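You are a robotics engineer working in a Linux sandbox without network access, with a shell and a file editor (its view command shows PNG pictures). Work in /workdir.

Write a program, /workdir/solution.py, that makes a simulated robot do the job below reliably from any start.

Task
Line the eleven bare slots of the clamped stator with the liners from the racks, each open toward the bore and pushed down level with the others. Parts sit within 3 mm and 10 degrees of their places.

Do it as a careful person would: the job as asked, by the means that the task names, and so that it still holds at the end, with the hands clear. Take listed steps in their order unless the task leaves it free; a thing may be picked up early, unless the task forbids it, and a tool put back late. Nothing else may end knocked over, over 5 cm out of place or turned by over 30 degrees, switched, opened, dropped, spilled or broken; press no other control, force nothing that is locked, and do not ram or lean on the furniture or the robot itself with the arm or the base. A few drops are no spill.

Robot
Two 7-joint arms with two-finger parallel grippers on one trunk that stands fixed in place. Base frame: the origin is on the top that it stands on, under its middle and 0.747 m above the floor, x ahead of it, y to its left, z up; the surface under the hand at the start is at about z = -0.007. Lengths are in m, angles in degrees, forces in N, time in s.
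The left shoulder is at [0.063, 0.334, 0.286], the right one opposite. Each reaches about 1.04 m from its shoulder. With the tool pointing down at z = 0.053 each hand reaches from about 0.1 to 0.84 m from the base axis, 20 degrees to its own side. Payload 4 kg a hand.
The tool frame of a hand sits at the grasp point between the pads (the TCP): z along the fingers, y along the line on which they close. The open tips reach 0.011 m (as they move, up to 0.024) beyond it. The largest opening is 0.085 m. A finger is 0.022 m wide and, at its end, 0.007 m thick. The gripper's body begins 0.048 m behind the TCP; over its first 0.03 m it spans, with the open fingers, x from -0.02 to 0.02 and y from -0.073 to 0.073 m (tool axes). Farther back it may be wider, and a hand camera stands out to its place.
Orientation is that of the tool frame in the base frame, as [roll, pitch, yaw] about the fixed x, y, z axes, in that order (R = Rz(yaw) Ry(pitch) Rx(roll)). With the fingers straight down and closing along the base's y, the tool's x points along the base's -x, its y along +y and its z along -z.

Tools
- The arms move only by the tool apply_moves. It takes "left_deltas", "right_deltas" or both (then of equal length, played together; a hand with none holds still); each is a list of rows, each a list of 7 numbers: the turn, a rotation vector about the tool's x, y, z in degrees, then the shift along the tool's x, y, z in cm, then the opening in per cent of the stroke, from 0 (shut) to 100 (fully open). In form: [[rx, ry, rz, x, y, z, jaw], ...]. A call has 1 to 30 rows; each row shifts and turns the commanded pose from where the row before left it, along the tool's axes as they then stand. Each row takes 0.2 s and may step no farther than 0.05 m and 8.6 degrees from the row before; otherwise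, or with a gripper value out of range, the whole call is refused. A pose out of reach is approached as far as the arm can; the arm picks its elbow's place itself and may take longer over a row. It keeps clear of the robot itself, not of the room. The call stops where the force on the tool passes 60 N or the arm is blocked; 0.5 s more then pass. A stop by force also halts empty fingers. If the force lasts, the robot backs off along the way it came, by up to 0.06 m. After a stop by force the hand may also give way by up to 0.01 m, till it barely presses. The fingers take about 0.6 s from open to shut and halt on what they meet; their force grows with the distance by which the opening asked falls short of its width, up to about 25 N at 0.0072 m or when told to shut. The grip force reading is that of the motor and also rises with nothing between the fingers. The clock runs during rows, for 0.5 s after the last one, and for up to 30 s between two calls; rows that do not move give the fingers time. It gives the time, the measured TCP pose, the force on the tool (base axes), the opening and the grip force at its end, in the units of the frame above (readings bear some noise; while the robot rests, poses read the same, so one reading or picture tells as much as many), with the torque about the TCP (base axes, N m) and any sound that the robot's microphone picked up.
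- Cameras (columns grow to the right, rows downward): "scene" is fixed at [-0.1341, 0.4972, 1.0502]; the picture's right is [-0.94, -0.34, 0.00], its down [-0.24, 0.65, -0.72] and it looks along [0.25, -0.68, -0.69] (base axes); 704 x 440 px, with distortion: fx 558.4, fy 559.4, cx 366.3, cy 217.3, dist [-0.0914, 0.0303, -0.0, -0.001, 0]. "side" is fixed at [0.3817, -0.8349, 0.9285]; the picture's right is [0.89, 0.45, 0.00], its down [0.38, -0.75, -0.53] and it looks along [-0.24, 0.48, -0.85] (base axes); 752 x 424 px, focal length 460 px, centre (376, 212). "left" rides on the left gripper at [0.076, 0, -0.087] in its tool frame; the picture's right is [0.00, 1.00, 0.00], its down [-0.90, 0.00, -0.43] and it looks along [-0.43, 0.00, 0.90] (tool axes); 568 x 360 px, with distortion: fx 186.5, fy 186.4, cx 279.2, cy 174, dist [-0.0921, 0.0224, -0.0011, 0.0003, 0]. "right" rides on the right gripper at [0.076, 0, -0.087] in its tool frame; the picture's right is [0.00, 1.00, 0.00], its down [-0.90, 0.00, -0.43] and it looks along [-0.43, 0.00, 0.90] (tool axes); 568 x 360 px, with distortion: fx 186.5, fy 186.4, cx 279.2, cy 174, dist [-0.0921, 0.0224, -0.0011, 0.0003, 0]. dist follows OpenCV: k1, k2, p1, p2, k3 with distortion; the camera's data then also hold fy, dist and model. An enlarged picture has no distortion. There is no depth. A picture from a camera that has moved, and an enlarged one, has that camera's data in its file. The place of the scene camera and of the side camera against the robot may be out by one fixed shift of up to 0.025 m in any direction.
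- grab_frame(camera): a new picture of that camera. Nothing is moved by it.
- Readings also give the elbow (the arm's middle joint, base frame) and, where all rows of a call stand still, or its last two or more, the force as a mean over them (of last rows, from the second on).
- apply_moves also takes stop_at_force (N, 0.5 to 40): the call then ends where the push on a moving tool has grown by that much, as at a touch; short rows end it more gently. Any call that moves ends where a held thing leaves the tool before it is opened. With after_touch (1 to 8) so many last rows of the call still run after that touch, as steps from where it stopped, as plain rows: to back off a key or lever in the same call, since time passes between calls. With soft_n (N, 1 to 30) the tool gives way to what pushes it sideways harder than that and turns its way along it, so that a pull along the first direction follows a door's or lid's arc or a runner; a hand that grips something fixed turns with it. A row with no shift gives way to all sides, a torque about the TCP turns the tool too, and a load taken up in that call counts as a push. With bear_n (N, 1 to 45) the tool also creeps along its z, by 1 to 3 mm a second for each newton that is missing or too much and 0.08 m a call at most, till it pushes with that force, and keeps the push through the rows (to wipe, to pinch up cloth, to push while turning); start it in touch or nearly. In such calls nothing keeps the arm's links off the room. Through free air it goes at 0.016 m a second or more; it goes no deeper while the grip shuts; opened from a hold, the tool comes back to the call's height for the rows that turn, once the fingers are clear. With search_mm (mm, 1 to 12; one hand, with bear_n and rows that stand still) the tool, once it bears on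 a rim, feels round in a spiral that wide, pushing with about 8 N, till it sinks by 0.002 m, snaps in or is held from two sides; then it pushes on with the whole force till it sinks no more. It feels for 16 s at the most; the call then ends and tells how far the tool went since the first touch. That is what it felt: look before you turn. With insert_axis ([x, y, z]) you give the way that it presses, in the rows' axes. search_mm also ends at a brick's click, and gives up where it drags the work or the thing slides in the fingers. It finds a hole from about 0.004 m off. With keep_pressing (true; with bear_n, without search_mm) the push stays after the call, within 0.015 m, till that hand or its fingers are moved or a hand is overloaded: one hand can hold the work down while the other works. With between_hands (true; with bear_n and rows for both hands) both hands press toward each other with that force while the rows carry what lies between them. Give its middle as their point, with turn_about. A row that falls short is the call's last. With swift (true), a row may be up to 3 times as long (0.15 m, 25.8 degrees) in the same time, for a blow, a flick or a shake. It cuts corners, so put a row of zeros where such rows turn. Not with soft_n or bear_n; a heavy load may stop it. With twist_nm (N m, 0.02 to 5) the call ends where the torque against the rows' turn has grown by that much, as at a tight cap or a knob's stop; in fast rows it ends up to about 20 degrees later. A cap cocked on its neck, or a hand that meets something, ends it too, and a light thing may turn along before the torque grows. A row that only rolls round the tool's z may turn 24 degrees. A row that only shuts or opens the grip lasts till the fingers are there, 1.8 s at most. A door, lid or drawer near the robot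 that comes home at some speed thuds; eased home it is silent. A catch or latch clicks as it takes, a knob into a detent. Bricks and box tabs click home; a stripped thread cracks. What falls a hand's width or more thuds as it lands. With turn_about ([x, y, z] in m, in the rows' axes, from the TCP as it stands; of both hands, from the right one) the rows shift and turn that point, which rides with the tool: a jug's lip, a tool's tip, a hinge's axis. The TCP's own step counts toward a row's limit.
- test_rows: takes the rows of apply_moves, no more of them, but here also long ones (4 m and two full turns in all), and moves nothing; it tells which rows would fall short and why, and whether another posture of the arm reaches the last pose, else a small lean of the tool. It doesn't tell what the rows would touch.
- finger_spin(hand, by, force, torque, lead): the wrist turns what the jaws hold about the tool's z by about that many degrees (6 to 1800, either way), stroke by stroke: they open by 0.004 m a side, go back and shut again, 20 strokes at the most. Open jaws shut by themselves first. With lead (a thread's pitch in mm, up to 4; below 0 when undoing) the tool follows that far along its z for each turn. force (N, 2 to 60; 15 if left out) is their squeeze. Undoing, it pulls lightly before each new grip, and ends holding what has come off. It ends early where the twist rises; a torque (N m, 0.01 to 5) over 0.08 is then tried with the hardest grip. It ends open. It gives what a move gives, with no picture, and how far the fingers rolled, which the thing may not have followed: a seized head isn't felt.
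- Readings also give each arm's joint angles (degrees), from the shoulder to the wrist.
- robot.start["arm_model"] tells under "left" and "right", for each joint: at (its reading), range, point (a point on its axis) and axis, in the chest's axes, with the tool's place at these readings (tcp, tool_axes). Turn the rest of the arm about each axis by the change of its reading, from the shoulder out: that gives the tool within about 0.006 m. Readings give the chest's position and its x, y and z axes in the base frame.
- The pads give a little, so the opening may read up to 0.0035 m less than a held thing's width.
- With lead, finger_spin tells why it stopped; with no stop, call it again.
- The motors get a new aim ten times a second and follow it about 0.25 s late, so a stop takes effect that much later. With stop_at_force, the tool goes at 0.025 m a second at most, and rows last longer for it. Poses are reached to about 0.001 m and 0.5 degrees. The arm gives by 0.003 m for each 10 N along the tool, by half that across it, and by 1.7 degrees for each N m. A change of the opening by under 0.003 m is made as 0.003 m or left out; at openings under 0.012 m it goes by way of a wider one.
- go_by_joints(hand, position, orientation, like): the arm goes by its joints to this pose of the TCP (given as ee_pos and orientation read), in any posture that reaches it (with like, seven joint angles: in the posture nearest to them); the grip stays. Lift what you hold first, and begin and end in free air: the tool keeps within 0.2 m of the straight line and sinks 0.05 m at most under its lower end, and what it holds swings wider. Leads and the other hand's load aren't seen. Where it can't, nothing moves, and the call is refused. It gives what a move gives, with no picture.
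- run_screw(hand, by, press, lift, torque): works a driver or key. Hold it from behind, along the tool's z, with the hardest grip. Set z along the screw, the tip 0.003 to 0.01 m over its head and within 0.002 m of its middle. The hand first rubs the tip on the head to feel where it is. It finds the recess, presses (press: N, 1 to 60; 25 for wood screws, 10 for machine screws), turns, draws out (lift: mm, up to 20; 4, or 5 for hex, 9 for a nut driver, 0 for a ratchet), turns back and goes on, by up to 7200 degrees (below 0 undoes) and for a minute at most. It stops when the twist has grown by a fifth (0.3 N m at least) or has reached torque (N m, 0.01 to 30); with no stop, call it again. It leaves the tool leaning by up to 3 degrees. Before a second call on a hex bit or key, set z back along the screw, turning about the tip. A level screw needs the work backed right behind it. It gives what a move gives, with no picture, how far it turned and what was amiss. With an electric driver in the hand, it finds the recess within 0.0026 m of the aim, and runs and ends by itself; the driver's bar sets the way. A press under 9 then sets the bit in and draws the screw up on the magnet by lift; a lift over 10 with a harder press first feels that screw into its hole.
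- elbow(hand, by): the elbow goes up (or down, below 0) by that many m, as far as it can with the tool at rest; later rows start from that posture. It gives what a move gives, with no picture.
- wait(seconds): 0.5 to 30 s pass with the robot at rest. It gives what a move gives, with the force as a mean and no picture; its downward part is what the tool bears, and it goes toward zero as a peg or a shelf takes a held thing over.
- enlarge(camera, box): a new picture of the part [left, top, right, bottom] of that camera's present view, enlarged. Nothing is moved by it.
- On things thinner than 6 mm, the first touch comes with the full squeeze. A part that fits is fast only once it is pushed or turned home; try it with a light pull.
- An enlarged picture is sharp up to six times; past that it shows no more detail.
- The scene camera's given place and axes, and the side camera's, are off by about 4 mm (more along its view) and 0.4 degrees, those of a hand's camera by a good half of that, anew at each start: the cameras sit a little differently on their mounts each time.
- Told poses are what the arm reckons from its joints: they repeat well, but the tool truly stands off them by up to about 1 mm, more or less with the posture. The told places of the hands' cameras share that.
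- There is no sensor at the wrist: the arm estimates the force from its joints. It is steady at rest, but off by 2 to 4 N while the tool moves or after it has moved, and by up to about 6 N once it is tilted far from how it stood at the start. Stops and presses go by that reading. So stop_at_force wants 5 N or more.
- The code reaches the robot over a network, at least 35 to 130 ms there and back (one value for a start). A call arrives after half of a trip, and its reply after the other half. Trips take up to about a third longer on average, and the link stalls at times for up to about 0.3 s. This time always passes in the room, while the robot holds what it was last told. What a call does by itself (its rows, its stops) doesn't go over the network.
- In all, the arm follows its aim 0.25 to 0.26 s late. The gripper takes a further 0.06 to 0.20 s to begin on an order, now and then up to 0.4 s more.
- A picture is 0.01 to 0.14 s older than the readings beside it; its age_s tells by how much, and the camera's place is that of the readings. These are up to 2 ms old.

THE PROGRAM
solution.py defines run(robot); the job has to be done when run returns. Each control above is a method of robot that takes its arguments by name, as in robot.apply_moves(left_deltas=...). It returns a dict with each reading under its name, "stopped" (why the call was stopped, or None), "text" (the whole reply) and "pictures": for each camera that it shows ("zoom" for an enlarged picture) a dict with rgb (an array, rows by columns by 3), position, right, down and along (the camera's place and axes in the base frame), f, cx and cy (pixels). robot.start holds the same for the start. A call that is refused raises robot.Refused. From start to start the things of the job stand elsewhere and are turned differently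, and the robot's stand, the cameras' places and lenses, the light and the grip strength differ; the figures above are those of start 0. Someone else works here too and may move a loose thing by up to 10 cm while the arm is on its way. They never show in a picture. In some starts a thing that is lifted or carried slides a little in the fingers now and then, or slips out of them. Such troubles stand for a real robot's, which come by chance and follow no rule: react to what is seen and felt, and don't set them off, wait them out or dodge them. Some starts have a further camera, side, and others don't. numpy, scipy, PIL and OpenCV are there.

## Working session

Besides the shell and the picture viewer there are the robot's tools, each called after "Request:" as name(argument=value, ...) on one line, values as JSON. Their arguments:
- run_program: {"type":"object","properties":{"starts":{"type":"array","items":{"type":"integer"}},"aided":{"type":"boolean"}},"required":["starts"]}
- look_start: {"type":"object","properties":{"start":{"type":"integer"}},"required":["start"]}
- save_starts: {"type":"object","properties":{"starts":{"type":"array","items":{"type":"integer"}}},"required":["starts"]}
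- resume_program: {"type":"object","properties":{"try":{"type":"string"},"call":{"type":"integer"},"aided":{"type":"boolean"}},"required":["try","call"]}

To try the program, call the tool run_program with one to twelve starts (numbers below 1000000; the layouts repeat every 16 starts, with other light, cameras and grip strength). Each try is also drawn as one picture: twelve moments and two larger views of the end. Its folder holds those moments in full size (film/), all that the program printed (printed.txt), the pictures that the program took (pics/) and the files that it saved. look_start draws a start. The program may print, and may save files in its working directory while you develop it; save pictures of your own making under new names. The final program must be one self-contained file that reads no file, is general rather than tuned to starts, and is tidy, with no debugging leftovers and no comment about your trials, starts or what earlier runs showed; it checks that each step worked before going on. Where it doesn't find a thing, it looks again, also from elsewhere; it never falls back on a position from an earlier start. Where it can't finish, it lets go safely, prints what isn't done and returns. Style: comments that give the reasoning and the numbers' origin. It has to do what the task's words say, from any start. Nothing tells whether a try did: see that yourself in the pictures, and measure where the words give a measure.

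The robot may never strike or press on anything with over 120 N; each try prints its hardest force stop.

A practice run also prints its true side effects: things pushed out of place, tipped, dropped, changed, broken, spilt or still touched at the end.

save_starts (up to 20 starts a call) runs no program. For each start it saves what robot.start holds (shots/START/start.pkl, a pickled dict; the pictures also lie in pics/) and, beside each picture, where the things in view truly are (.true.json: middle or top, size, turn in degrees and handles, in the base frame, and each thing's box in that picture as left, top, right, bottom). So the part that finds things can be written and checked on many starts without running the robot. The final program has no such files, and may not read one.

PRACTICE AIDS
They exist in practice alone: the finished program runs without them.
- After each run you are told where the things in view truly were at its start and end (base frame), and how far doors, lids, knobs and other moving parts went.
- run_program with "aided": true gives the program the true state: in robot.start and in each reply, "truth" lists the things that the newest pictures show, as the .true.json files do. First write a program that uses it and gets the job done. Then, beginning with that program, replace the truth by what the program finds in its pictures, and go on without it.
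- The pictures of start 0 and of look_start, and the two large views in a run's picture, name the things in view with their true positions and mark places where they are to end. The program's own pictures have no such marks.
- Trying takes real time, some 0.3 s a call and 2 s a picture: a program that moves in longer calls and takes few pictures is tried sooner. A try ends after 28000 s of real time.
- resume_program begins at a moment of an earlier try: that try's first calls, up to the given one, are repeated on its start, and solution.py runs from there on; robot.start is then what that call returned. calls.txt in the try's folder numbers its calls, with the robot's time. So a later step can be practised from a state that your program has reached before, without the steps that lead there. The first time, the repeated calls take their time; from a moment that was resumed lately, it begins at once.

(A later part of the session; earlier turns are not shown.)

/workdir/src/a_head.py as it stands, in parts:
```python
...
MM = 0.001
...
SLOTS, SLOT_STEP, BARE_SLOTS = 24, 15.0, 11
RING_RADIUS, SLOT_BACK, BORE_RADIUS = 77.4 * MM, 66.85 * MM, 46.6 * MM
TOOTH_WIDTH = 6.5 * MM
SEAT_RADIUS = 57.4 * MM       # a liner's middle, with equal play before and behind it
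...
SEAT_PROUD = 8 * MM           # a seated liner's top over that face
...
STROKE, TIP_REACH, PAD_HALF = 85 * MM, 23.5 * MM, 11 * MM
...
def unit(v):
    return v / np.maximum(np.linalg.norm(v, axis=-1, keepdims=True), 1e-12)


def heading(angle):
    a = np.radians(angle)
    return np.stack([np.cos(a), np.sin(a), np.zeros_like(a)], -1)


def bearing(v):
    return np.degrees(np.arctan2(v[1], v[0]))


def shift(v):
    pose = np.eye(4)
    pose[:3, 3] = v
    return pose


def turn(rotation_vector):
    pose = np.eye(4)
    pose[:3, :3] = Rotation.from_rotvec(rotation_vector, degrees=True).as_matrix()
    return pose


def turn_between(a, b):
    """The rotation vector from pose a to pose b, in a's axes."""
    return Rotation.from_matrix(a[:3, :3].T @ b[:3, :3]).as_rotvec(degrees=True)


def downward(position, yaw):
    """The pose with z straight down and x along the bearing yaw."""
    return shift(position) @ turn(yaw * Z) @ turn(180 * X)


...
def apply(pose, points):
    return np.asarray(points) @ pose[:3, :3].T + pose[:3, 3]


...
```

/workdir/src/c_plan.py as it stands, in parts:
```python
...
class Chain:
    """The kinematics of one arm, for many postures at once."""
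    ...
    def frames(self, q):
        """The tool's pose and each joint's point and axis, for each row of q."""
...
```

```bash
cd /workdir && cat > src/b_view.py <<'EOF'
# ---------------------------------------------------------------- pictures

class View:
    """A picture, with the pose of the camera that took it."""

    def __init__(self, picture, mount=np.eye(4)):
        self.rgb = cv2.GaussianBlur(np.asarray(picture["rgb"], np.float32), (0, 0), 0.7)
        told = shift(picture["position"])
        told[:3, :3] = np.transpose([picture[axis] for axis in ("right", "down", "along")])
        self.pose = told @ mount
        self.focal = np.array([picture["f"], picture.get("fy", picture["f"])])
        self.centre = np.array([picture["cx"], picture["cy"]])
        self.dist = picture.get("dist", np.zeros(5))

    def project(self, points, pose=None):
        local = apply(np.linalg.inv(self.pose if pose is None else pose), points)
        xy = local[..., :2] / np.maximum(local[..., 2:], MM)
        # The lenses' tangential terms are under a pixel, and fine work uses enlargements.
        r2 = (xy * xy).sum(-1, keepdims=True)
        return self.centre + self.focal * xy * (1 + self.dist[0] * r2 + self.dist[1] * r2 * r2)

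    def pixels(self, uv, image=None):
        """The image's values at these pixel coordinates; NaN outside it."""
        image = self.rgb if image is None else image
        flat = np.clip(uv.reshape(-1, 2) - 0.5, -9, 9999).astype(np.float32)
        # remap takes no map that is longer than 32767, so fold the list.
        folded = np.resize(flat, (len(flat) // 512 + 1, 512, 2))
        values = cv2.remap(image, folded, None, cv2.INTER_LINEAR, borderValue=(np.nan,) * 4)
        return values.reshape(-1, *image.shape[2:])[:len(flat)].reshape(uv.shape[:-1] + image.shape[2:])

    def sample(self, points, image=None):
        return self.pixels(self.project(points), image)

    def scale(self, point):
        """Pixels to the metre at that point."""
        return self.focal[0] / np.linalg.norm(point - self.pose[:3, 3])


def level_grid(centre, half, step):
    axes = [np.arange(-round(h / step), round(h / step) + 1) * step for h in np.broadcast_to(half, 2)]
    x, y = np.meshgrid(*axes, indexing="ij")
    return centre + np.stack([x, y, 0 * x], -1)


# An outline has one row for each of its points: the place, the tangent and how it looks.
STEP, BORDER, RIDGE = range(3)   # brighter to its left; any change of colour; a thin bright line


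def polyline(corners, look, spacing=1.0 * MM):
    rows = []
    for a, b in zip(corners[:-1], corners[1:]):
        count = max(1, round(np.linalg.norm(b - a) / spacing))
        rows += [[*(a + (b - a) * (i + 0.5) / count), *unit(b - a), look] for i in range(count)]
    return np.array(rows)


def arc(radius, first, last, look):
    angles = np.linspace(first, last, round(abs(last - first) / 1.5) + 1)
    return polyline(radius * heading(angles), look, np.inf)


def trace(view, outline, poses):
    """Where the outline lies in the picture for a pose (or for several), and its normals."""
    def project(points):
        return view.project(points @ np.swapaxes(poses[..., :3, :3], -1, -2) + poses[..., None, :3, 3])

    uv = project(outline[:, :3])
    tangent = unit(project(outline[:, :3] + 0.1 * MM * outline[:, 3:6]) - uv)
    return uv, tangent[..., ::-1] * (1, -1)


def contrast(view, uv, normal, look, reach=1.5):
    """How strongly the picture shows such a line there, as a share of its brightness."""
    left, middle, right = (view.pixels(uv + s * reach * normal) for s in (1, 0, -1))
    step = (left - right).mean(-1)
    border = np.sqrt(((left - right) ** 2).mean(-1))
    ridge = np.minimum((middle - left).mean(-1), (middle - right).mean(-1))
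    strength = np.where(look == STEP, step, np.where(look == BORDER, border, 2 * ridge))
    return np.nan_to_num(strength / (middle.mean(-1) + 30))


def match(view, outline, poses, reach=1.5):
    """For each pose, the share of the outline that the picture shows."""
    scores = []
    for some in np.array_split(poses, len(poses) // 2000 + 1):
        strength = contrast(view, *trace(view, outline, some), outline[:, 6], reach)
        scores.append(np.tanh(strength.clip(0) / 0.15).mean(1))
    return np.concatenate(scores)


def variations(pose, **ranges):
    """The pose, varied over all combinations of the ranges x, y, z, rx, ry, rz."""
    axes = [ranges.get(name, [0.0]) for name in ("x", "y", "z", "rx", "ry", "rz")]
    grid = np.stack(np.meshgrid(*axes, indexing="ij"), -1).reshape(-1, 6)
    changes = np.tile(np.eye(4), (len(grid), 1, 1))
    changes[:, :3, 3] = grid[:, :3]
    changes[:, :3, :3] = Rotation.from_rotvec(grid[:, 3:], degrees=True).as_matrix()
    return pose @ changes


def span(half, step):
    return np.arange(-round(half / step), round(half / step) + 1) * step


def fit(view, outline, pose, spread, searches, expected=None):
    """Snaps the outline to the picture; gives its pose and the share of it that fits.

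    spread is how far the pose may be from the expected one (mm and degrees along its own
    axes); searches are the distances (mm) to look to either side, round by round.
    """
    expected = pose if expected is None else expected

    def placed(x):
        return expected @ shift(x[:3] * MM) @ turn(x[3:])

    x = np.r_[apply(np.linalg.inv(expected), pose[:3, 3]) / MM, turn_between(expected, pose)]
    for search in searches:
        uv, normal = trace(view, outline, placed(x))
        offsets = span(max(1.5, search * MM * view.scale(pose[:3, 3])), 0.125)
        strength = contrast(view, uv[:, None] + offsets[:, None] * normal[:, None],
                            normal[:, None], outline[:, 6:])
        peak = strength.argmax(1)
        found = (strength.max(1) > 0.04) & (peak > 0) & (peak < len(offsets) - 1)
        seen, normal = (uv + offsets[peak, None] * normal)[found], normal[found]

        def misses(x):
            return ((view.project(apply(placed(x), outline[found, :3])) - seen) * normal).sum(1)

        # Reweighting drops the points that found some other line.
        weight = np.ones(len(seen))
        for tolerance in (offsets[-1] / 2, offsets[-1] / 4, 0.5):
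            weight = 1 / np.hypot(1, misses(x) / max(tolerance, 0.5))
            x = least_squares(lambda x: np.r_[weight * misses(x), x / spread], x, method="lm").x
    return placed(x), np.sum(np.abs(misses(x)) < 0.8) / len(outline)


EOF
cat > src/b2_stator.py <<'EOF'
# ---------------------------------------------------------------- the stator

def mirrored(half):
    """A liner's U, from the corners (mm) of one of its legs."""
    half = MM * np.array(half, float)
    return np.vstack([half * (1, -1, 1), half[::-1]])


# The middle line of a liner's 0.4 mm wall at its drawn-in end.
RIM_CORNERS = mirrored([(-8.2, 2.22, 0), (5.5, 3.75, 0), (8.0, 2.41, 0)])
RIM = polyline(RIM_CORNERS, RIDGE, 0.8 * MM)


def ring_outline(bare):
    """The stator's top face, in its frame: z up, x toward slot 0."""
    def tooth(angle, radius, side):
        return radius * heading(angle) + side * heading(angle + 90)

    parts = [arc(RING_RADIUS, 0, 360, BORDER)]
    for slot in range(SLOTS):
        before, after = (slot - 0.5) * SLOT_STEP, (slot + 0.5) * SLOT_STEP
        lines = [[tooth(after, BORE_RADIUS, side) for side in (4 * MM, -4 * MM)]]
        if slot in bare:
            radii = (50 * MM, 66 * MM)
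            lines += [[tooth(after, r, -TOOTH_WIDTH / 2) for r in radii],
                      [tooth(before, r, TOOTH_WIDTH / 2) for r in radii[::-1]]]
            parts.append(arc(SLOT_BACK, after - 4, before + 4, STEP))
        parts += [polyline(line, STEP, 2 * MM) for line in lines]
    return np.vstack(parts)


def seat(stator, slot):
    """The pose of a liner that is home in this slot."""
    angle = slot * SLOT_STEP
    return stator @ downward(SEAT_RADIUS * heading(angle) + SEAT_PROUD * Z, angle)


def spot_stator(view, centre, half, step):
    """The likeliest stator near centre, by the 24-fold beat of its teeth: (score, pose)."""
    grid = level_grid(centre, half, step)
    grey = np.nan_to_num(view.sample(grid).mean(-1)).astype(float)
    around = level_grid(np.zeros(3), SLOT_BACK, step)
    radius = np.linalg.norm(around, axis=-1)
    band = (radius > BORE_RADIUS + 3 * MM) & (radius < SLOT_BACK - MM)
    band = band / band.sum()
    mean, square = (signal.fftconvolve(g, band, "same") for g in (grey, grey ** 2))
    beat = signal.fftconvolve(grey, band * np.exp(1j * SLOTS * np.arctan2(around[..., 1], around[..., 0])), "same")
    score = np.abs(beat) / np.sqrt(np.maximum(square - mean ** 2, 0) + 25)
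    best = np.unravel_index(score.argmax(), score.shape)
    # The slots are the beat's dark half.
    return score[best], shift(grid[best]) @ turn(np.angle(-beat[best], deg=True) / SLOTS * Z)


def lined_scores(view, stator):
    """For each slot, how much of a liner's rim shows at the seated height."""
    return np.array([match(view, RIM, variations(
        seat(stator, slot), x=span(MM, 0.25 * MM), y=span(0.8 * MM, 0.2 * MM), rz=span(4, 2))).max()
        for slot in range(SLOTS)])


EOF
cat > src/d_arm.py <<'EOF'
# ---------------------------------------------------------------- the arms

class Arm:
    """One arm with its gripper and hand camera."""

    def __init__(self, robot, hand):
        self.robot, self.hand, self.reply = robot, hand, robot.start
        self.chain = Chain(robot.start, hand)
        self.opening = STROKE
        self.lens = View(robot.start["pictures"][hand])
        self.camera_on_tool = np.linalg.inv(self.pose) @ self.lens.pose
        self.mount = np.eye(4)    # from the camera's told place to its true one

    @property
    def pose(self):
        pose = shift(self.reply[self.hand + "_ee_pos"])
        angles = self.reply[self.hand + "_orientation"]
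        pose[:3, :3] = Rotation.from_euler("xyz", angles, degrees=True).as_matrix()
        return pose

    @property
    def joints(self):
        return np.array(self.reply[self.hand + "_joint angles"], float)

    @property
    def width(self):
        return self.reply[self.hand + "_grip_width"]

    def rows_to(self, pose, step, start=None):
        here = self.pose if start is None else start
        twist, way = turn_between(here, pose), pose[:3, 3] - here[:3, 3]
        count = int(max(np.linalg.norm(way) / step, np.linalg.norm(twist) / 5)) + 1
        return [[*(twist / count).tolist(),
                 *(100 * way / count @ (here @ turn(twist * i / count))[:3, :3]).tolist(),
                 100 * self.opening / STROKE] for i in range(count)]

    def play(self, rows, **options):
        """Plays the rows; False if the robot stopped them."""
        for i in range(0, len(rows), 30):
            self.reply = self.robot.apply_moves(**{self.hand + "_deltas": rows[i:i + 30]}, **options)
            if self.reply["stopped"]:
                return False
        return True

    def move(self, pose, step=20 * MM, rest=0, **options):
        """Moves straight to the pose. Going by the measured pose takes out the arm's lag."""
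        still = [0, 0, 0, 0, 0, 0, 100 * self.opening / STROKE]
        return self.play(self.rows_to(pose, step) + [still] * rest, **options)

    def grip(self, opening):
        self.opening = opening
        self.play([[0, 0, 0, 0, 0, 0, 100 * opening / STROKE]] * 2)

    def take_posture(self, q):
        pose = self.chain.frames(q[None])[0][0]
        self.reply = self.robot.go_by_joints(
            hand=self.hand, position=pose[:3, 3].tolist(), like=q.tolist(),
            orientation=Rotation.from_matrix(pose[:3, :3]).as_euler("xyz", degrees=True).tolist())

    def look(self, points=None, box=None):
        """An enlarged picture that takes in these points, or this box of the camera's view."""
        size = self.lens.rgb.shape[1::-1]
        if box is None:
            uv = self.lens.project(points, self.pose @ self.camera_on_tool @ self.mount)
            box = [uv.min(0) - 3, uv.max(0) + 3]
        box = np.clip(np.reshape(box, (2, 2)), 0, size).astype(int).ravel().tolist()
        return View(self.robot.enlarge(camera=self.hand, box=box)["pictures"]["zoom"], self.mount)


EOF
cat src/a_head.py src/b_view.py src/b2_stator.py src/c_plan.py src/d_arm.py > dev/ap.py; cat > dev/t8.py <<'EOF'
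from ap import *
import pickle,time
np.set_printoptions(precision=2,suppress=True,linewidth=170)
for n in ['s0','s1','s2','s3','s4']:
    v=View(pickle.load(open(f'runs/004_start4/{n}.pkl','rb')));t=time.time()
    sc,P=spot_stator(v,np.array([.22,-.05,.073]),.1,.001)
    P2,sh=fit(v,ring_outline([]),P,(10,10,10,.01,.01,1),(4,2,1))
    s=lined_scores(v,P2)
    P3,sh3=fit(v,ring_outline(np.nonzero(s<.45)[0]),P2,(10,10,10,.01,.01,1),(1.5,.7))
    print(round(sc,2),P[:3,3]*1e3,P2[:3,3]*1e3,round(bearing(P2[:,0]),2),round(sh,2),P3[:3,3]*1e3,round(bearing(P3[:,0]),2),round(sh3,2),round(time.time()-t,2));print(s)
EOF
python3 dev/t8.py
```

```text
0.52 [215. -59.  73.] [214.57 -58.76  80.96] -6.46 0.64 [214.41 -58.71  81.18] -6.59 0.65 0.24
[0.04 0.02 0.06 0.04 0.04 0.03 0.91 0.74 0.76 0.72 0.73 0.76 0.75 0.65 0.7  0.74 0.67 0.71 0.85 0.03 0.03 0.02 0.03 0.02]
0.41 [216. -59.  73.] [214.46 -58.57  80.68] -6.32 0.71 [214.48 -58.59  80.64] -6.53 0.69 0.21
[0.01 0.02 0.02 0.01 0.03 0.02 0.79 0.69 0.61 0.63 0.62 0.71 0.75 0.65 0.68 0.65 0.65 0.69 0.77 0.06 0.03 0.04 0.03 0.02]
0.39 [218. -61.  73.] [218.77 -61.45  72.79] -6.34 0.09 [218.55 -61.31  72.73] -6.58 0.25 0.22
[0.09 0.04 0.06 0.01 0.05 0.09 0.58 0.6  0.59 0.49 0.57 0.56 0.54 0.52 0.53 0.55 0.48 0.36 0.3  0.08 0.02 0.03 0.05 0.02]
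0.44 [214. -58.  73.] [215.21 -57.3   74.87] -6.63 0.15 [215.21 -57.32  74.98] -6.64 0.17 0.23
[0.08 0.03 0.07 0.03 0.02 0.04 0.1  0.06 0.04 0.03 0.03 0.05 0.14 0.31 0.32 0.5  0.58 0.22 0.04 0.05 0.05 0.03 0.02 0.05]
0.22 [218. -58.  73.] [216.78 -57.36  74.19] -6.91 0.14 [216.83 -57.38  74.2 ] -6.85 0.15 0.22
[0.05 0.02 0.03 0.04 0.05 0.13 0.08 0.11 0.17 0.54 0.65 0.65 0.16 0.05 0.02 0.02 0.03 0.06 0.06 0.07 0.02 0.09 0.05 0.07]
```

```bash
cd /workdir && ls -la . src dev runs && cat src/a_head.py src/b_view.py
```

```text
.:
total 40
drwxr-xr-x  8 agent agent 4096 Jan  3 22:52 .
drwxr-xr-x 22 root  root  4096 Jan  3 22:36 ..
drwxr-xr-x  2 agent agent 4096 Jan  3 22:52 dev
drwxr-xr-x  2 agent agent 4096 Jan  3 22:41 pics
drwxr-xr-x 23 agent agent 4096 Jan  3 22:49 runs
drwxr-xr-x 18 agent agent 4096 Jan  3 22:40 shots
-rw-r--r--  1 agent agent 6536 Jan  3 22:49 solution.py
drwxr-xr-x  2 agent agent 4096 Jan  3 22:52 src
drwxr-xr-x  3 agent agent 4096 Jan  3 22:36 start0

dev:
total 88
drwxr-xr-x 2 agent agent  4096 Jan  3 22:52 .
drwxr-xr-x 8 agent agent  4096 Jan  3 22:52 ..
-rw-r--r-- 1 agent agent 24115 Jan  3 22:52 ap.py
-rw-r--r-- 1 agent agent  3464 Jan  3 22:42 base.py
-rw-r--r-- 1 agent agent  4615 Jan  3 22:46 bk.py
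-rw-r--r-- 1 agent agent  1151 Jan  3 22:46 kin.py
-rw-r--r-- 1 agent agent   563 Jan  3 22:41 mont.py
-rw-r--r-- 1 agent agent   799 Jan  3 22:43 t1.py
-rw-r--r-- 1 agent agent  3376 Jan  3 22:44 t2.py
-rw-r--r-- 1 agent agent   821 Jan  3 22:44 t3.py
-rw-r--r-- 1 agent agent   505 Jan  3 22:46 t4.py
-rw-r--r-- 1 agent agent  1661 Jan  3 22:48 t5.py
-rw-r--r-- 1 agent agent   949 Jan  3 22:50 t6.py
-rw-r--r-- 1 agent agent  1433 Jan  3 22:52 t7.py
-rw-r--r-- 1 agent agent   615 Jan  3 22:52 t8.py
-rw-r--r-- 1 agent agent   248 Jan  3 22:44 x4.npy

runs:
total 92
drwxr-xr-x 23 agent agent 4096 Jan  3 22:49 .
drwxr-xr-x  8 agent agent 4096 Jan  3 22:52 ..
drwxr-xr-x  3 agent agent 4096 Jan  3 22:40 002_start9
drwxr-xr-x  4 agent agent 4096 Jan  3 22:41 003_start4
drwxr-xr-x  4 agent agent 4096 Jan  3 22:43 004_start4
drwxr-xr-x  4 agent agent 4096 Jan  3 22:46 005_start4
drwxr-xr-x  4 agent agent 4096 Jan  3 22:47 006_start0
drwxr-xr-x  4 agent agent 4096 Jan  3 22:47 006_start1
drwxr-xr-x  4 agent agent 4096 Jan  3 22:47 006_start2
drwxr-xr-x  4 agent agent 4096 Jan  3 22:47 006_start3
drwxr-xr-x  4 agent agent 4096 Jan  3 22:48 007_start10
drwxr-xr-x  4 agent agent 4096 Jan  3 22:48 007_start11
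drwxr-xr-x  4 agent agent 4096 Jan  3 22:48 007_start12
drwxr-xr-x  4 agent agent 4096 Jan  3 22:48 007_start13
drwxr-xr-x  4 agent agent 4096 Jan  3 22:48 007_start14
drwxr-xr-x  4 agent agent 4096 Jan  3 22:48 007_start15
drwxr-xr-x  4 agent agent 4096 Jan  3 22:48 007_start4
drwxr-xr-x  4 agent agent 4096 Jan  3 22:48 007_start5
drwxr-xr-x  4 agent agent 4096 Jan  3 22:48 007_start6
drwxr-xr-x  4 agent agent 4096 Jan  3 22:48 007_start7
drwxr-xr-x  4 agent agent 4096 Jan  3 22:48 007_start8
drwxr-xr-x  4 agent agent 4096 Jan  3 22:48 007_start9
drwxr-xr-x  4 agent agent 4096 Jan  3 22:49 008_start2

src:
total 40
drwxr-xr-x 2 agent agent 4096 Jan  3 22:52 .
drwxr-xr-x 8 agent agent 4096 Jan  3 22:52 ..
-rw-r--r-- 1 agent agent 3171 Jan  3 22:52 a_head.py
-rw-r--r-- 1 agent agent 2668 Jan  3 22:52 b2_stator.py
-rw-r--r-- 1 agent agent 6296 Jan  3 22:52 b_view.py
-rw-r--r-- 1 agent agent 8948 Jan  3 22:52 c_plan.py
-rw-r--r-- 1 agent agent 3032 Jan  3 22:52 d_arm.py
"""Lines the bare slots of a clamped stator with the liners from the racks.

Lengths are in m and angles in degrees. A pose is a 4 x 4 matrix in the base
frame. A liner's own frame sits in the middle of its upper end, with x toward
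its closed back and z down its length: the axes of a tool that holds it from
above with the hand camera behind its back.
"""
import heapq
import itertools

import cv2
import numpy as np
from scipy import ndimage, signal
from scipy.optimize import least_squares, linear_sum_assignment
from scipy.spatial.transform import Rotation

MM = 0.001
X, Y, Z = np.eye(3)

# The parts' sizes, measured in enlarged pictures.
SLOTS, SLOT_STEP, BARE_SLOTS = 24, 15.0, 11
RING_RADIUS, SLOT_BACK, BORE_RADIUS = 77.4 * MM, 66.85 * MM, 46.6 * MM
TOOTH_WIDTH = 6.5 * MM
SEAT_RADIUS = 57.4 * MM       # a liner's middle, with equal play before and behind it
STACK_HEIGHT = 80 * MM        # the stator's top face over the bench
SEAT_PROUD = 8 * MM           # a seated liner's top over that face
RACKED_HEIGHT = 84 * MM       # a racked liner's top over the bench
LINER_LENGTH, LINER_DEPTH, LINER_WIDTH = 76 * MM, 18 * MM, 9.2 * MM
LEAFLET_WIDTH, LEAFLET_SLOPE, LEAFLET_LEAN = 0.42, 0.306, 30.0

# The gripper, from the robot's description.
STROKE, TIP_REACH, PAD_HALF = 85 * MM, 23.5 * MM, 11 * MM


class Setback(Exception):
    """A step did not work out; the job may go on after a new look."""


# ---------------------------------------------------------------- geometry

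def unit(v):
    return v / np.maximum(np.linalg.norm(v, axis=-1, keepdims=True), 1e-12)


def heading(angle):
    a = np.radians(angle)
    return np.stack([np.cos(a), np.sin(a), np.zeros_like(a)], -1)


def bearing(v):
    return np.degrees(np.arctan2(v[1], v[0]))


def shift(v):
    pose = np.eye(4)
    pose[:3, 3] = v
    return pose


def turn(rotation_vector):
    pose = np.eye(4)
    pose[:3, :3] = Rotation.from_rotvec(rotation_vector, degrees=True).as_matrix()
    return pose


def turn_between(a, b):
    """The rotation vector from pose a to pose b, in a's axes."""
    return Rotation.from_matrix(a[:3, :3].T @ b[:3, :3]).as_rotvec(degrees=True)


def downward(position, yaw):
    """The pose with z straight down and x along the bearing yaw."""
    return shift(position) @ turn(yaw * Z) @ turn(180 * X)


def raised(pose, height):
    return shift(height * Z) @ pose


def apply(pose, points):
    return np.asarray(points) @ pose[:3, :3].T + pose[:3, 3]


def flat_distance(a, b):
    return np.linalg.norm((a - b)[..., :2], axis=-1)


def box_distance(pose, half):
    inverse = np.linalg.inv(pose)

    def distance(points):
        d = np.abs(apply(inverse, points)) - half
        return np.linalg.norm(np.maximum(d, 0), axis=-1) + np.minimum(d.max(-1), 0)
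    return distance


def rod_distance(a, b, radius):
    a, span = np.asarray(a), np.subtract(b, a)

    def distance(points):
        t = np.clip(((points - a) * span).sum(-1) / (span * span).sum(-1), 0, 1)
        return np.linalg.norm(points - a - t[..., None] * span, axis=-1) - radius
    return distance


def wall_distance(outward, offset):
    return lambda points: offset - points @ outward


# ---------------------------------------------------------------- pictures

class View:
    """A picture, with the pose of the camera that took it."""

    def __init__(self, picture, mount=np.eye(4)):
        self.rgb = cv2.GaussianBlur(np.asarray(picture["rgb"], np.float32), (0, 0), 0.7)
        told = shift(picture["position"])
        told[:3, :3] = np.transpose([picture[axis] for axis in ("right", "down", "along")])
        self.pose = told @ mount
        self.focal = np.array([picture["f"], picture.get("fy", picture["f"])])
        self.centre = np.array([picture["cx"], picture["cy"]])
        self.dist = picture.get("dist", np.zeros(5))

    def project(self, points, pose=None):
        local = apply(np.linalg.inv(self.pose if pose is None else pose), points)
        xy = local[..., :2] / np.maximum(local[..., 2:], MM)
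        # The lenses' tangential terms are under a pixel, and fine work uses enlargements.
        r2 = (xy * xy).sum(-1, keepdims=True)
        return self.centre + self.focal * xy * (1 + self.dist[0] * r2 + self.dist[1] * r2 * r2)

    def pixels(self, uv, image=None):
        """The image's values at these pixel coordinates; NaN outside it."""
        image = self.rgb if image is None else image
        flat = np.clip(uv.reshape(-1, 2) - 0.5, -9, 9999).astype(np.float32)
        # remap takes no map that is longer than 32767, so fold the list.
        folded = np.resize(flat, (len(flat) // 512 + 1, 512, 2))
        values = cv2.remap(image, folded, None, cv2.INTER_LINEAR, borderValue=(np.nan,) * 4)
        return values.reshape(-1, *image.shape[2:])[:len(flat)].reshape(uv.shape[:-1] + image.shape[2:])

    def sample(self, points, image=None):
        return self.pixels(self.project(points), image)

    def scale(self, point):
        """Pixels to the metre at that point."""
        return self.focal[0] / np.linalg.norm(point - self.pose[:3, 3])


def level_grid(centre, half, step):
    axes = [np.arange(-round(h / step), round(h / step) + 1) * step for h in np.broadcast_to(half, 2)]
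    x, y = np.meshgrid(*axes, indexing="ij")
    return centre + np.stack([x, y, 0 * x], -1)


# An outline has one row for each of its points: the place, the tangent and how it looks.
STEP, BORDER, RIDGE = range(3)   # brighter to its left; any change of colour; a thin bright line


def polyline(corners, look, spacing=1.0 * MM):
    rows = []
    for a, b in zip(corners[:-1], corners[1:]):
        count = max(1, round(np.linalg.norm(b - a) / spacing))
        rows += [[*(a + (b - a) * (i + 0.5) / count), *unit(b - a), look] for i in range(count)]
    return np.array(rows)


def arc(radius, first, last, look):
    angles = np.linspace(first, last, round(abs(last - first) / 1.5) + 1)
    return polyline(radius * heading(angles), look, np.inf)


def trace(view, outline, poses):
    """Where the outline lies in the picture for a pose (or for several), and its normals."""
    def project(points):
        return view.project(points @ np.swapaxes(poses[..., :3, :3], -1, -2) + poses[..., None, :3, 3])

    uv = project(outline[:, :3])
    tangent = unit(project(outline[:, :3] + 0.1 * MM * outline[:, 3:6]) - uv)
    return uv, tangent[..., ::-1] * (1, -1)


def contrast(view, uv, normal, look, reach=1.5):
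    """How strongly the picture shows such a line there, as a share of its brightness."""
    left, middle, right = (view.pixels(uv + s * reach * normal) for s in (1, 0, -1))
    step = (left - right).mean(-1)
    border = np.sqrt(((left - right) ** 2).mean(-1))
    ridge = np.minimum((middle - left).mean(-1), (middle - right).mean(-1))
    strength = np.where(look == STEP, step, np.where(look == BORDER, border, 2 * ridge))
    return np.nan_to_num(strength / (middle.mean(-1) + 30))


def match(view, outline, poses, reach=1.5):
    """For each pose, the share of the outline that the picture shows."""
    scores = []
    for some in np.array_split(poses, len(poses) // 2000 + 1):
        strength = contrast(view, *trace(view, outline, some), outline[:, 6], reach)
        scores.append(np.tanh(strength.clip(0) / 0.15).mean(1))
    return np.concatenate(scores)


def variations(pose, **ranges):
    """The pose, varied over all combinations of the ranges x, y, z, rx, ry, rz."""
    axes = [ranges.get(name, [0.0]) for name in ("x", "y", "z", "rx", "ry", "rz")]
    grid = np.stack(np.meshgrid(*axes, indexing="ij"), -1).reshape(-1, 6)
    changes = np.tile(np.eye(4), (len(grid), 1, 1))
    changes[:, :3, 3] = grid[:, :3]
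    changes[:, :3, :3] = Rotation.from_rotvec(grid[:, 3:], degrees=True).as_matrix()
    return pose @ changes


def span(half, step):
    return np.arange(-round(half / step), round(half / step) + 1) * step


def fit(view, outline, pose, spread, searches, expected=None):
    """Snaps the outline to the picture; gives its pose and the share of it that fits.

    spread is how far the pose may be from the expected one (mm and degrees along its own
    axes); searches are the distances (mm) to look to either side, round by round.
    """
    expected = pose if expected is None else expected

    def placed(x):
        return expected @ shift(x[:3] * MM) @ turn(x[3:])

    x = np.r_[apply(np.linalg.inv(expected), pose[:3, 3]) / MM, turn_between(expected, pose)]
    for search in searches:
        uv, normal = trace(view, outline, placed(x))
        offsets = span(max(1.5, search * MM * view.scale(pose[:3, 3])), 0.125)
        strength = contrast(view, uv[:, None] + offsets[:, None] * normal[:, None],
                            normal[:, None], outline[:, 6:])
        peak = strength.argmax(1)
        found = (strength.max(1) > 0.04) & (peak > 0) & (peak < len(offsets) - 1)
        seen, normal = (uv + offsets[peak, None] * normal)[found], normal[found]

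        def misses(x):
            return ((view.project(apply(placed(x), outline[found, :3])) - seen) * normal).sum(1)

        # Reweighting drops the points that found some other line.
        weight = np.ones(len(seen))
        for tolerance in (offsets[-1] / 2, offsets[-1] / 4, 0.5):
            weight = 1 / np.hypot(1, misses(x) / max(tolerance, 0.5))
            x = least_squares(lambda x: np.r_[weight * misses(x), x / spread], x, method="lm").x
    return placed(x), np.sum(np.abs(misses(x)) < 0.8) / len(outline)
```

```bash
cd /workdir && cat src/b2_stator.py src/c_plan.py src/d_arm.py
```

```text
# ---------------------------------------------------------------- the stator

def mirrored(half):
    """A liner's U, from the corners (mm) of one of its legs."""
    half = MM * np.array(half, float)
    return np.vstack([half * (1, -1, 1), half[::-1]])


# The middle line of a liner's 0.4 mm wall at its drawn-in end.
RIM_CORNERS = mirrored([(-8.2, 2.22, 0), (5.5, 3.75, 0), (8.0, 2.41, 0)])
RIM = polyline(RIM_CORNERS, RIDGE, 0.8 * MM)


def ring_outline(bare):
    """The stator's top face, in its frame: z up, x toward slot 0."""
    def tooth(angle, radius, side):
        return radius * heading(angle) + side * heading(angle + 90)

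    parts = [arc(RING_RADIUS, 0, 360, BORDER)]
    for slot in range(SLOTS):
        before, after = (slot - 0.5) * SLOT_STEP, (slot + 0.5) * SLOT_STEP
        lines = [[tooth(after, BORE_RADIUS, side) for side in (4 * MM, -4 * MM)]]
        if slot in bare:
            radii = (50 * MM, 66 * MM)
            lines += [[tooth(after, r, -TOOTH_WIDTH / 2) for r in radii],
                      [tooth(before, r, TOOTH_WIDTH / 2) for r in radii[::-1]]]
            parts.append(arc(SLOT_BACK, after - 4, before + 4, STEP))
        parts += [polyline(line, STEP, 2 * MM) for line in lines]
    return np.vstack(parts)


def seat(stator, slot):
    """The pose of a liner that is home in this slot."""
    angle = slot * SLOT_STEP
    return stator @ downward(SEAT_RADIUS * heading(angle) + SEAT_PROUD * Z, angle)


def spot_stator(view, centre, half, step):
    """The likeliest stator near centre, by the 24-fold beat of its teeth: (score, pose)."""
    grid = level_grid(centre, half, step)
    grey = np.nan_to_num(view.sample(grid).mean(-1)).astype(float)
    around = level_grid(np.zeros(3), SLOT_BACK, step)
    radius = np.linalg.norm(around, axis=-1)
    band = (radius > BORE_RADIUS + 3 * MM) & (radius < SLOT_BACK - MM)
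    band = band / band.sum()
    mean, square = (signal.fftconvolve(g, band, "same") for g in (grey, grey ** 2))
    beat = signal.fftconvolve(grey, band * np.exp(1j * SLOTS * np.arctan2(around[..., 1], around[..., 0])), "same")
    score = np.abs(beat) / np.sqrt(np.maximum(square - mean ** 2, 0) + 25)
    best = np.unravel_index(score.argmax(), score.shape)
    # The slots are the beat's dark half.
    return score[best], shift(grid[best]) @ turn(np.angle(-beat[best], deg=True) / SLOTS * Z)


def lined_scores(view, stator):
    """For each slot, how much of a liner's rim shows at the seated height."""
    return np.array([match(view, RIM, variations(
        seat(stator, slot), x=span(MM, 0.25 * MM), y=span(0.8 * MM, 0.2 * MM), rz=span(4, 2))).max()
        for slot in range(SLOTS)])


# ---------------------------------------------------------------- planning

# Balls (x, y, z, radius; tool frame) that cover the hand: linkage, body, wrist,
# hand camera and its strut, the box opposite, and the wrist's sensor head.
HAND_BALLS = MM * np.array(
    [(0, s * y, z, r) for s in (-1, 1) for y, z, r in ((30, -38, 22), (48, -68, 26))]
    + [(0, 0, -70, 28)] + [(0, 0, z, 44) for z in range(-115, -300, -45)]
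    + [(82, 0, -103, 25), (50, 0, -120, 20), (-43, 0, -105, 27),
       (60, 28, -157, 27), (60, -28, -157, 27)])
FINGER_BALLS = MM * np.array([(0, s * 15, z, 15) for s in (-1, 1) for z in (10, -12)])
LINK_RADIUS = 0.055
# The trunk between the arms: its foot, the plate on that, and the post leaning back.
TRUNK = [rod_distance((0, 0, 0), (0, 0, 0.03), 0.06),
         box_distance(shift((-0.02, 0, 0.098)), (0.088, 0.028, 0.012)),
         rod_distance((0, 0, 0.1), (-0.21, 0, 0.8), 0.022)]
JOINT_MARGIN = np.array([10, 8, 10, 1.5, 10, 4, 10])   # room for the elbow's own drift
CLEARANCE = 12 * MM


class Chain:
    """The kinematics of one arm, for many postures at once."""

    def __init__(self, start, hand):
        model = start["arm_model"][hand]
        chest = shift(start["chest position"])
        chest[:3, :3] = np.transpose(start["chest axes"])
        self.at, self.limits = np.array(model["at"]), np.array(model["range"])
        self.points = apply(chest, model["point"])
        self.axes = unit(np.array(model["axis"]) @ chest[:3, :3].T)
        tool = shift(model["tcp"])
        tool[:3, :3] = np.transpose(model["tool_axes"])
        self.tool = chest @ tool
        # With all joints at zero the arm is upright and its axes are +-z and y by turns.
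        tool, points, axes = self.frames(np.zeros((1, 7)))
        self.upright_tool, self.signs = tool[0, :3, :3], np.sign(axes[0].sum(1))
        self.foot = points[0, 0] * (1, 1, 0)
        self.shoulder = self.foot + points[0, 1, 2] * Z
        self.upper, self.fore = np.diff(points[0, [1, 3, 5], 2])

    def frames(self, q):
        """The tool's pose and each joint's point and axis, for each row of q."""
        motion = np.tile(np.eye(4), (len(q), 1, 1))
        points, axes = [], []
        for point, axis, angle in zip(self.points, self.axes, np.radians(q - self.at).T):
            points.append(motion[:, :3, :3] @ point + motion[:, :3, 3])
            axes.append(motion[:, :3, :3] @ axis)
            motion[:, :3, :3] @= Rotation.from_rotvec(angle[:, None] * axis).as_matrix()
            motion[:, :3, 3] = points[-1] - motion[:, :3, :3] @ point
        return motion @ self.tool, np.stack(points, 1), np.stack(axes, 1)

    def follow(self, q, pose):
        """The postures nearest to q that reach the pose, and which of them are valid."""
        for _ in range(12):
            tool, points, axes = self.frames(q)
            twist = Rotation.from_matrix(pose[:3, :3] @ tool[:, :3, :3].transpose(0, 2, 1))
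            # 0.3 m, the hand's length, makes turns comparable with shifts.
            error = np.hstack([pose[:3, 3] - tool[:, :3, 3], 0.3 * twist.as_rotvec()])
            reached = np.linalg.norm(error, axis=1) < 0.3 * MM
            if reached.all():
                break
            rates = np.concatenate([np.cross(axes, tool[:, None, :3, 3] - points), 0.3 * axes], 2)
            normal = rates.transpose(0, 2, 1) @ rates + 1e-5 * np.eye(6)
            step = np.degrees(rates @ np.linalg.solve(normal, error[..., None]))[..., 0]
            q = q + step / np.maximum(1, np.abs(step).max(1, keepdims=True) / 15)
        spare = np.minimum(q - self.limits[:, 0], self.limits[:, 1] - q)
        # A nearly straight elbow follows rows badly.
        return q, reached & (spare > JOINT_MARGIN).all(1) & (q[:, 3] > 20)

    def postures(self, pose):
        """Postures that reach the pose, with how far each swings the elbow from upright."""
        wrist = pose[:3, 3] - pose[:3, 2] * np.linalg.norm(self.tool[:3, 3] - self.points[5])
        reach = wrist - self.shoulder
        cosine = (reach @ reach - self.upper ** 2 - self.fore ** 2) / (2 * self.upper * self.fore)
        if not -0.86 < cosine < 0.97:
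            return np.empty((0, 7)), np.empty(0)
        bend = np.arccos(cosine)
        lean = np.arccos(unit(reach)[2]) - np.arctan2(self.fore * np.sin(bend),
                                                      self.upper + self.fore * cosine)
        swings = np.array([1.0, -15, 15, -30, 30, -45, 45])   # 1, as 0 may be singular
        upper = (Rotation.from_rotvec(swings[:, None] * unit(reach), degrees=True)
                 * Rotation.from_euler("ZY", [np.radians(bearing(reach)), lean]))
        hand = ((upper * Rotation.from_rotvec(bend * Y)).inv()
                * Rotation.from_matrix(pose[:3, :3] @ self.upright_tool.T))

        def both_ways(rotation):
            angles = rotation.as_euler("ZYZ", degrees=True)
            return angles, (angles * (1, -1, 1) + (360, 180, 360)) % 360 - 180

        elbow = np.full((len(swings), 1), np.degrees(bend))
        seeds = [np.hstack([a, elbow, b]) for a in both_ways(upper) for b in both_ways(hand)]
        q, valid = self.follow(np.vstack(seeds) * self.signs, pose)
        return q[valid], np.abs(np.tile(swings, 4))[valid]

    def clearance(self, q, obstacles, tip_balls=()):
        """Each posture's least gap to the obstacles and to the arm's own root."""
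        tool, points, _ = self.frames(q)
        balls = np.vstack([HAND_BALLS, *tip_balls])
        hand = balls[:, :3] @ tool[:, :3, :3].transpose(0, 2, 1) + tool[:, None, :3, 3]
        elbow, wrist = points[:, 3:4], points[:, 5:6]
        t = np.linspace(0, 1, 6)[:, None]
        centres = np.concatenate(
            [hand, wrist + t * (elbow - wrist), elbow + 0.7 * t * (self.shoulder - elbow)], 1)
        radii = np.r_[balls[:, 3], np.full(2 * len(t), LINK_RADIUS)]
        root = [rod_distance(self.foot, self.shoulder, LINK_RADIUS),
                rod_distance(self.shoulder, elbow, LINK_RADIUS)]
        return np.min([(distance(centres) - radii).min(1) for distance in obstacles]
                      + [(distance(hand) - balls[:, 3]).min(1) for distance in root], 0)

    def stances(self, poses, obstacles):
        """Postures at poses[0] from which straight moves reach the other poses, with costs.

        The fingers are left out of the clearance: they are meant to reach the work.
        """
        first, swing = self.postures(poses[0])
        if not len(first):
            return first, swing
        q, good, gap, spare = first, True, np.inf, np.inf
        for pose in poses:
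            q, valid = self.follow(q, pose)
            good = good & valid
            gap = np.minimum(gap, self.clearance(q, obstacles))
            spare = np.minimum(spare, (self.limits[:, 1] - np.abs(q) - JOINT_MARGIN).min(1))
        # In degrees of joint travel that are worth avoiding the flaw: a swung elbow, a
        # wound-up arm, a joint near its end, a narrow gap.
        cost = (swing + 0.3 * np.abs(first[:, [2, 4]]).sum(1) + 10 * np.maximum(0, 6 - spare)
                + 3 * np.maximum(0, 35 - gap / MM))
        good = good & (gap > CLEARANCE)
        return first[good], cost[good]

    def passable(self, a, b, obstacles, tip_balls):
        """Whether the joints may run straight from posture a to posture b."""
        t = np.linspace(0, 1, int(np.abs(b - a).max() / 2) + 8)[:, None]
        q = a + t * (b - a)
        tcp = self.frames(q)[0][:, :3, 3]
        # go_by_joints refuses to stray by 0.2 m or to sink by 0.05 m.
        if (np.linalg.norm(tcp - tcp[0] - t * (tcp[-1] - tcp[0]), axis=1).max() > 0.16
                or tcp[:, 2].min() < min(tcp[0, 2], tcp[-1, 2]) - 0.035):
            return False
        gap = self.clearance(q, obstacles, tip_balls)
        return gap.min() > min(CLEARANCE, gap[0] - MM, gap[-1] - MM)

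    def route(self, a, b, detours, obstacles, tip_balls):
        """The shortest passable series of postures from a to b, or None."""
        nodes = [a, b, *detours]
        for q in (a, b, (a + b) / 2):
            for height in (0.04, 0.12, 0.22):
                over, valid = self.follow(q[None], raised(self.frames(q[None])[0][0], height))
                nodes += list(over[valid])
        queue, reached = [(0.0, [0])], set()
        while queue:
            length, path = heapq.heappop(queue)
            here = path[-1]
            if here in reached or (
                    here and not self.passable(nodes[path[-2]], nodes[here], obstacles, tip_balls)):
                continue
            if here == 1:
                return [nodes[i] for i in path[1:]]
            reached.add(here)
            for i in set(range(len(nodes))) - reached:
                # Each stop on the way takes about as long as 20 degrees of travel.
                travel = np.linalg.norm(nodes[i] - nodes[here]) + 20
                heapq.heappush(queue, (length + travel, path + [i]))
        return None


# ---------------------------------------------------------------- the arms

class Arm:
    """One arm with its gripper and hand camera."""

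    def __init__(self, robot, hand):
        self.robot, self.hand, self.reply = robot, hand, robot.start
        self.chain = Chain(robot.start, hand)
        self.opening = STROKE
        self.lens = View(robot.start["pictures"][hand])
        self.camera_on_tool = np.linalg.inv(self.pose) @ self.lens.pose
        self.mount = np.eye(4)    # from the camera's told place to its true one

    @property
    def pose(self):
        pose = shift(self.reply[self.hand + "_ee_pos"])
        angles = self.reply[self.hand + "_orientation"]
        pose[:3, :3] = Rotation.from_euler("xyz", angles, degrees=True).as_matrix()
        return pose

    @property
    def joints(self):
        return np.array(self.reply[self.hand + "_joint angles"], float)

    @property
    def width(self):
        return self.reply[self.hand + "_grip_width"]

    def rows_to(self, pose, step, start=None):
        here = self.pose if start is None else start
        twist, way = turn_between(here, pose), pose[:3, 3] - here[:3, 3]
        count = int(max(np.linalg.norm(way) / step, np.linalg.norm(twist) / 5)) + 1
        return [[*(twist / count).tolist(),
                 *(100 * way / count @ (here @ turn(twist * i / count))[:3, :3]).tolist(),
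                 100 * self.opening / STROKE] for i in range(count)]

    def play(self, rows, **options):
        """Plays the rows; False if the robot stopped them."""
        for i in range(0, len(rows), 30):
            self.reply = self.robot.apply_moves(**{self.hand + "_deltas": rows[i:i + 30]}, **options)
            if self.reply["stopped"]:
                return False
        return True

    def move(self, pose, step=20 * MM, rest=0, **options):
        """Moves straight to the pose. Going by the measured pose takes out the arm's lag."""
        still = [0, 0, 0, 0, 0, 0, 100 * self.opening / STROKE]
        return self.play(self.rows_to(pose, step) + [still] * rest, **options)

    def grip(self, opening):
        self.opening = opening
        self.play([[0, 0, 0, 0, 0, 0, 100 * opening / STROKE]] * 2)

    def take_posture(self, q):
        pose = self.chain.frames(q[None])[0][0]
        self.reply = self.robot.go_by_joints(
            hand=self.hand, position=pose[:3, 3].tolist(), like=q.tolist(),
            orientation=Rotation.from_matrix(pose[:3, :3]).as_euler("xyz", degrees=True).tolist())

    def look(self, points=None, box=None):
        """An enlarged picture that takes in these points, or this box of the camera's view."""
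        size = self.lens.rgb.shape[1::-1]
        if box is None:
            uv = self.lens.project(points, self.pose @ self.camera_on_tool @ self.mount)
            box = [uv.min(0) - 3, uv.max(0) + 3]
        box = np.clip(np.reshape(box, (2, 2)), 0, size).astype(int).ravel().tolist()
        return View(self.robot.enlarge(camera=self.hand, box=box)["pictures"]["zoom"], self.mount)
```

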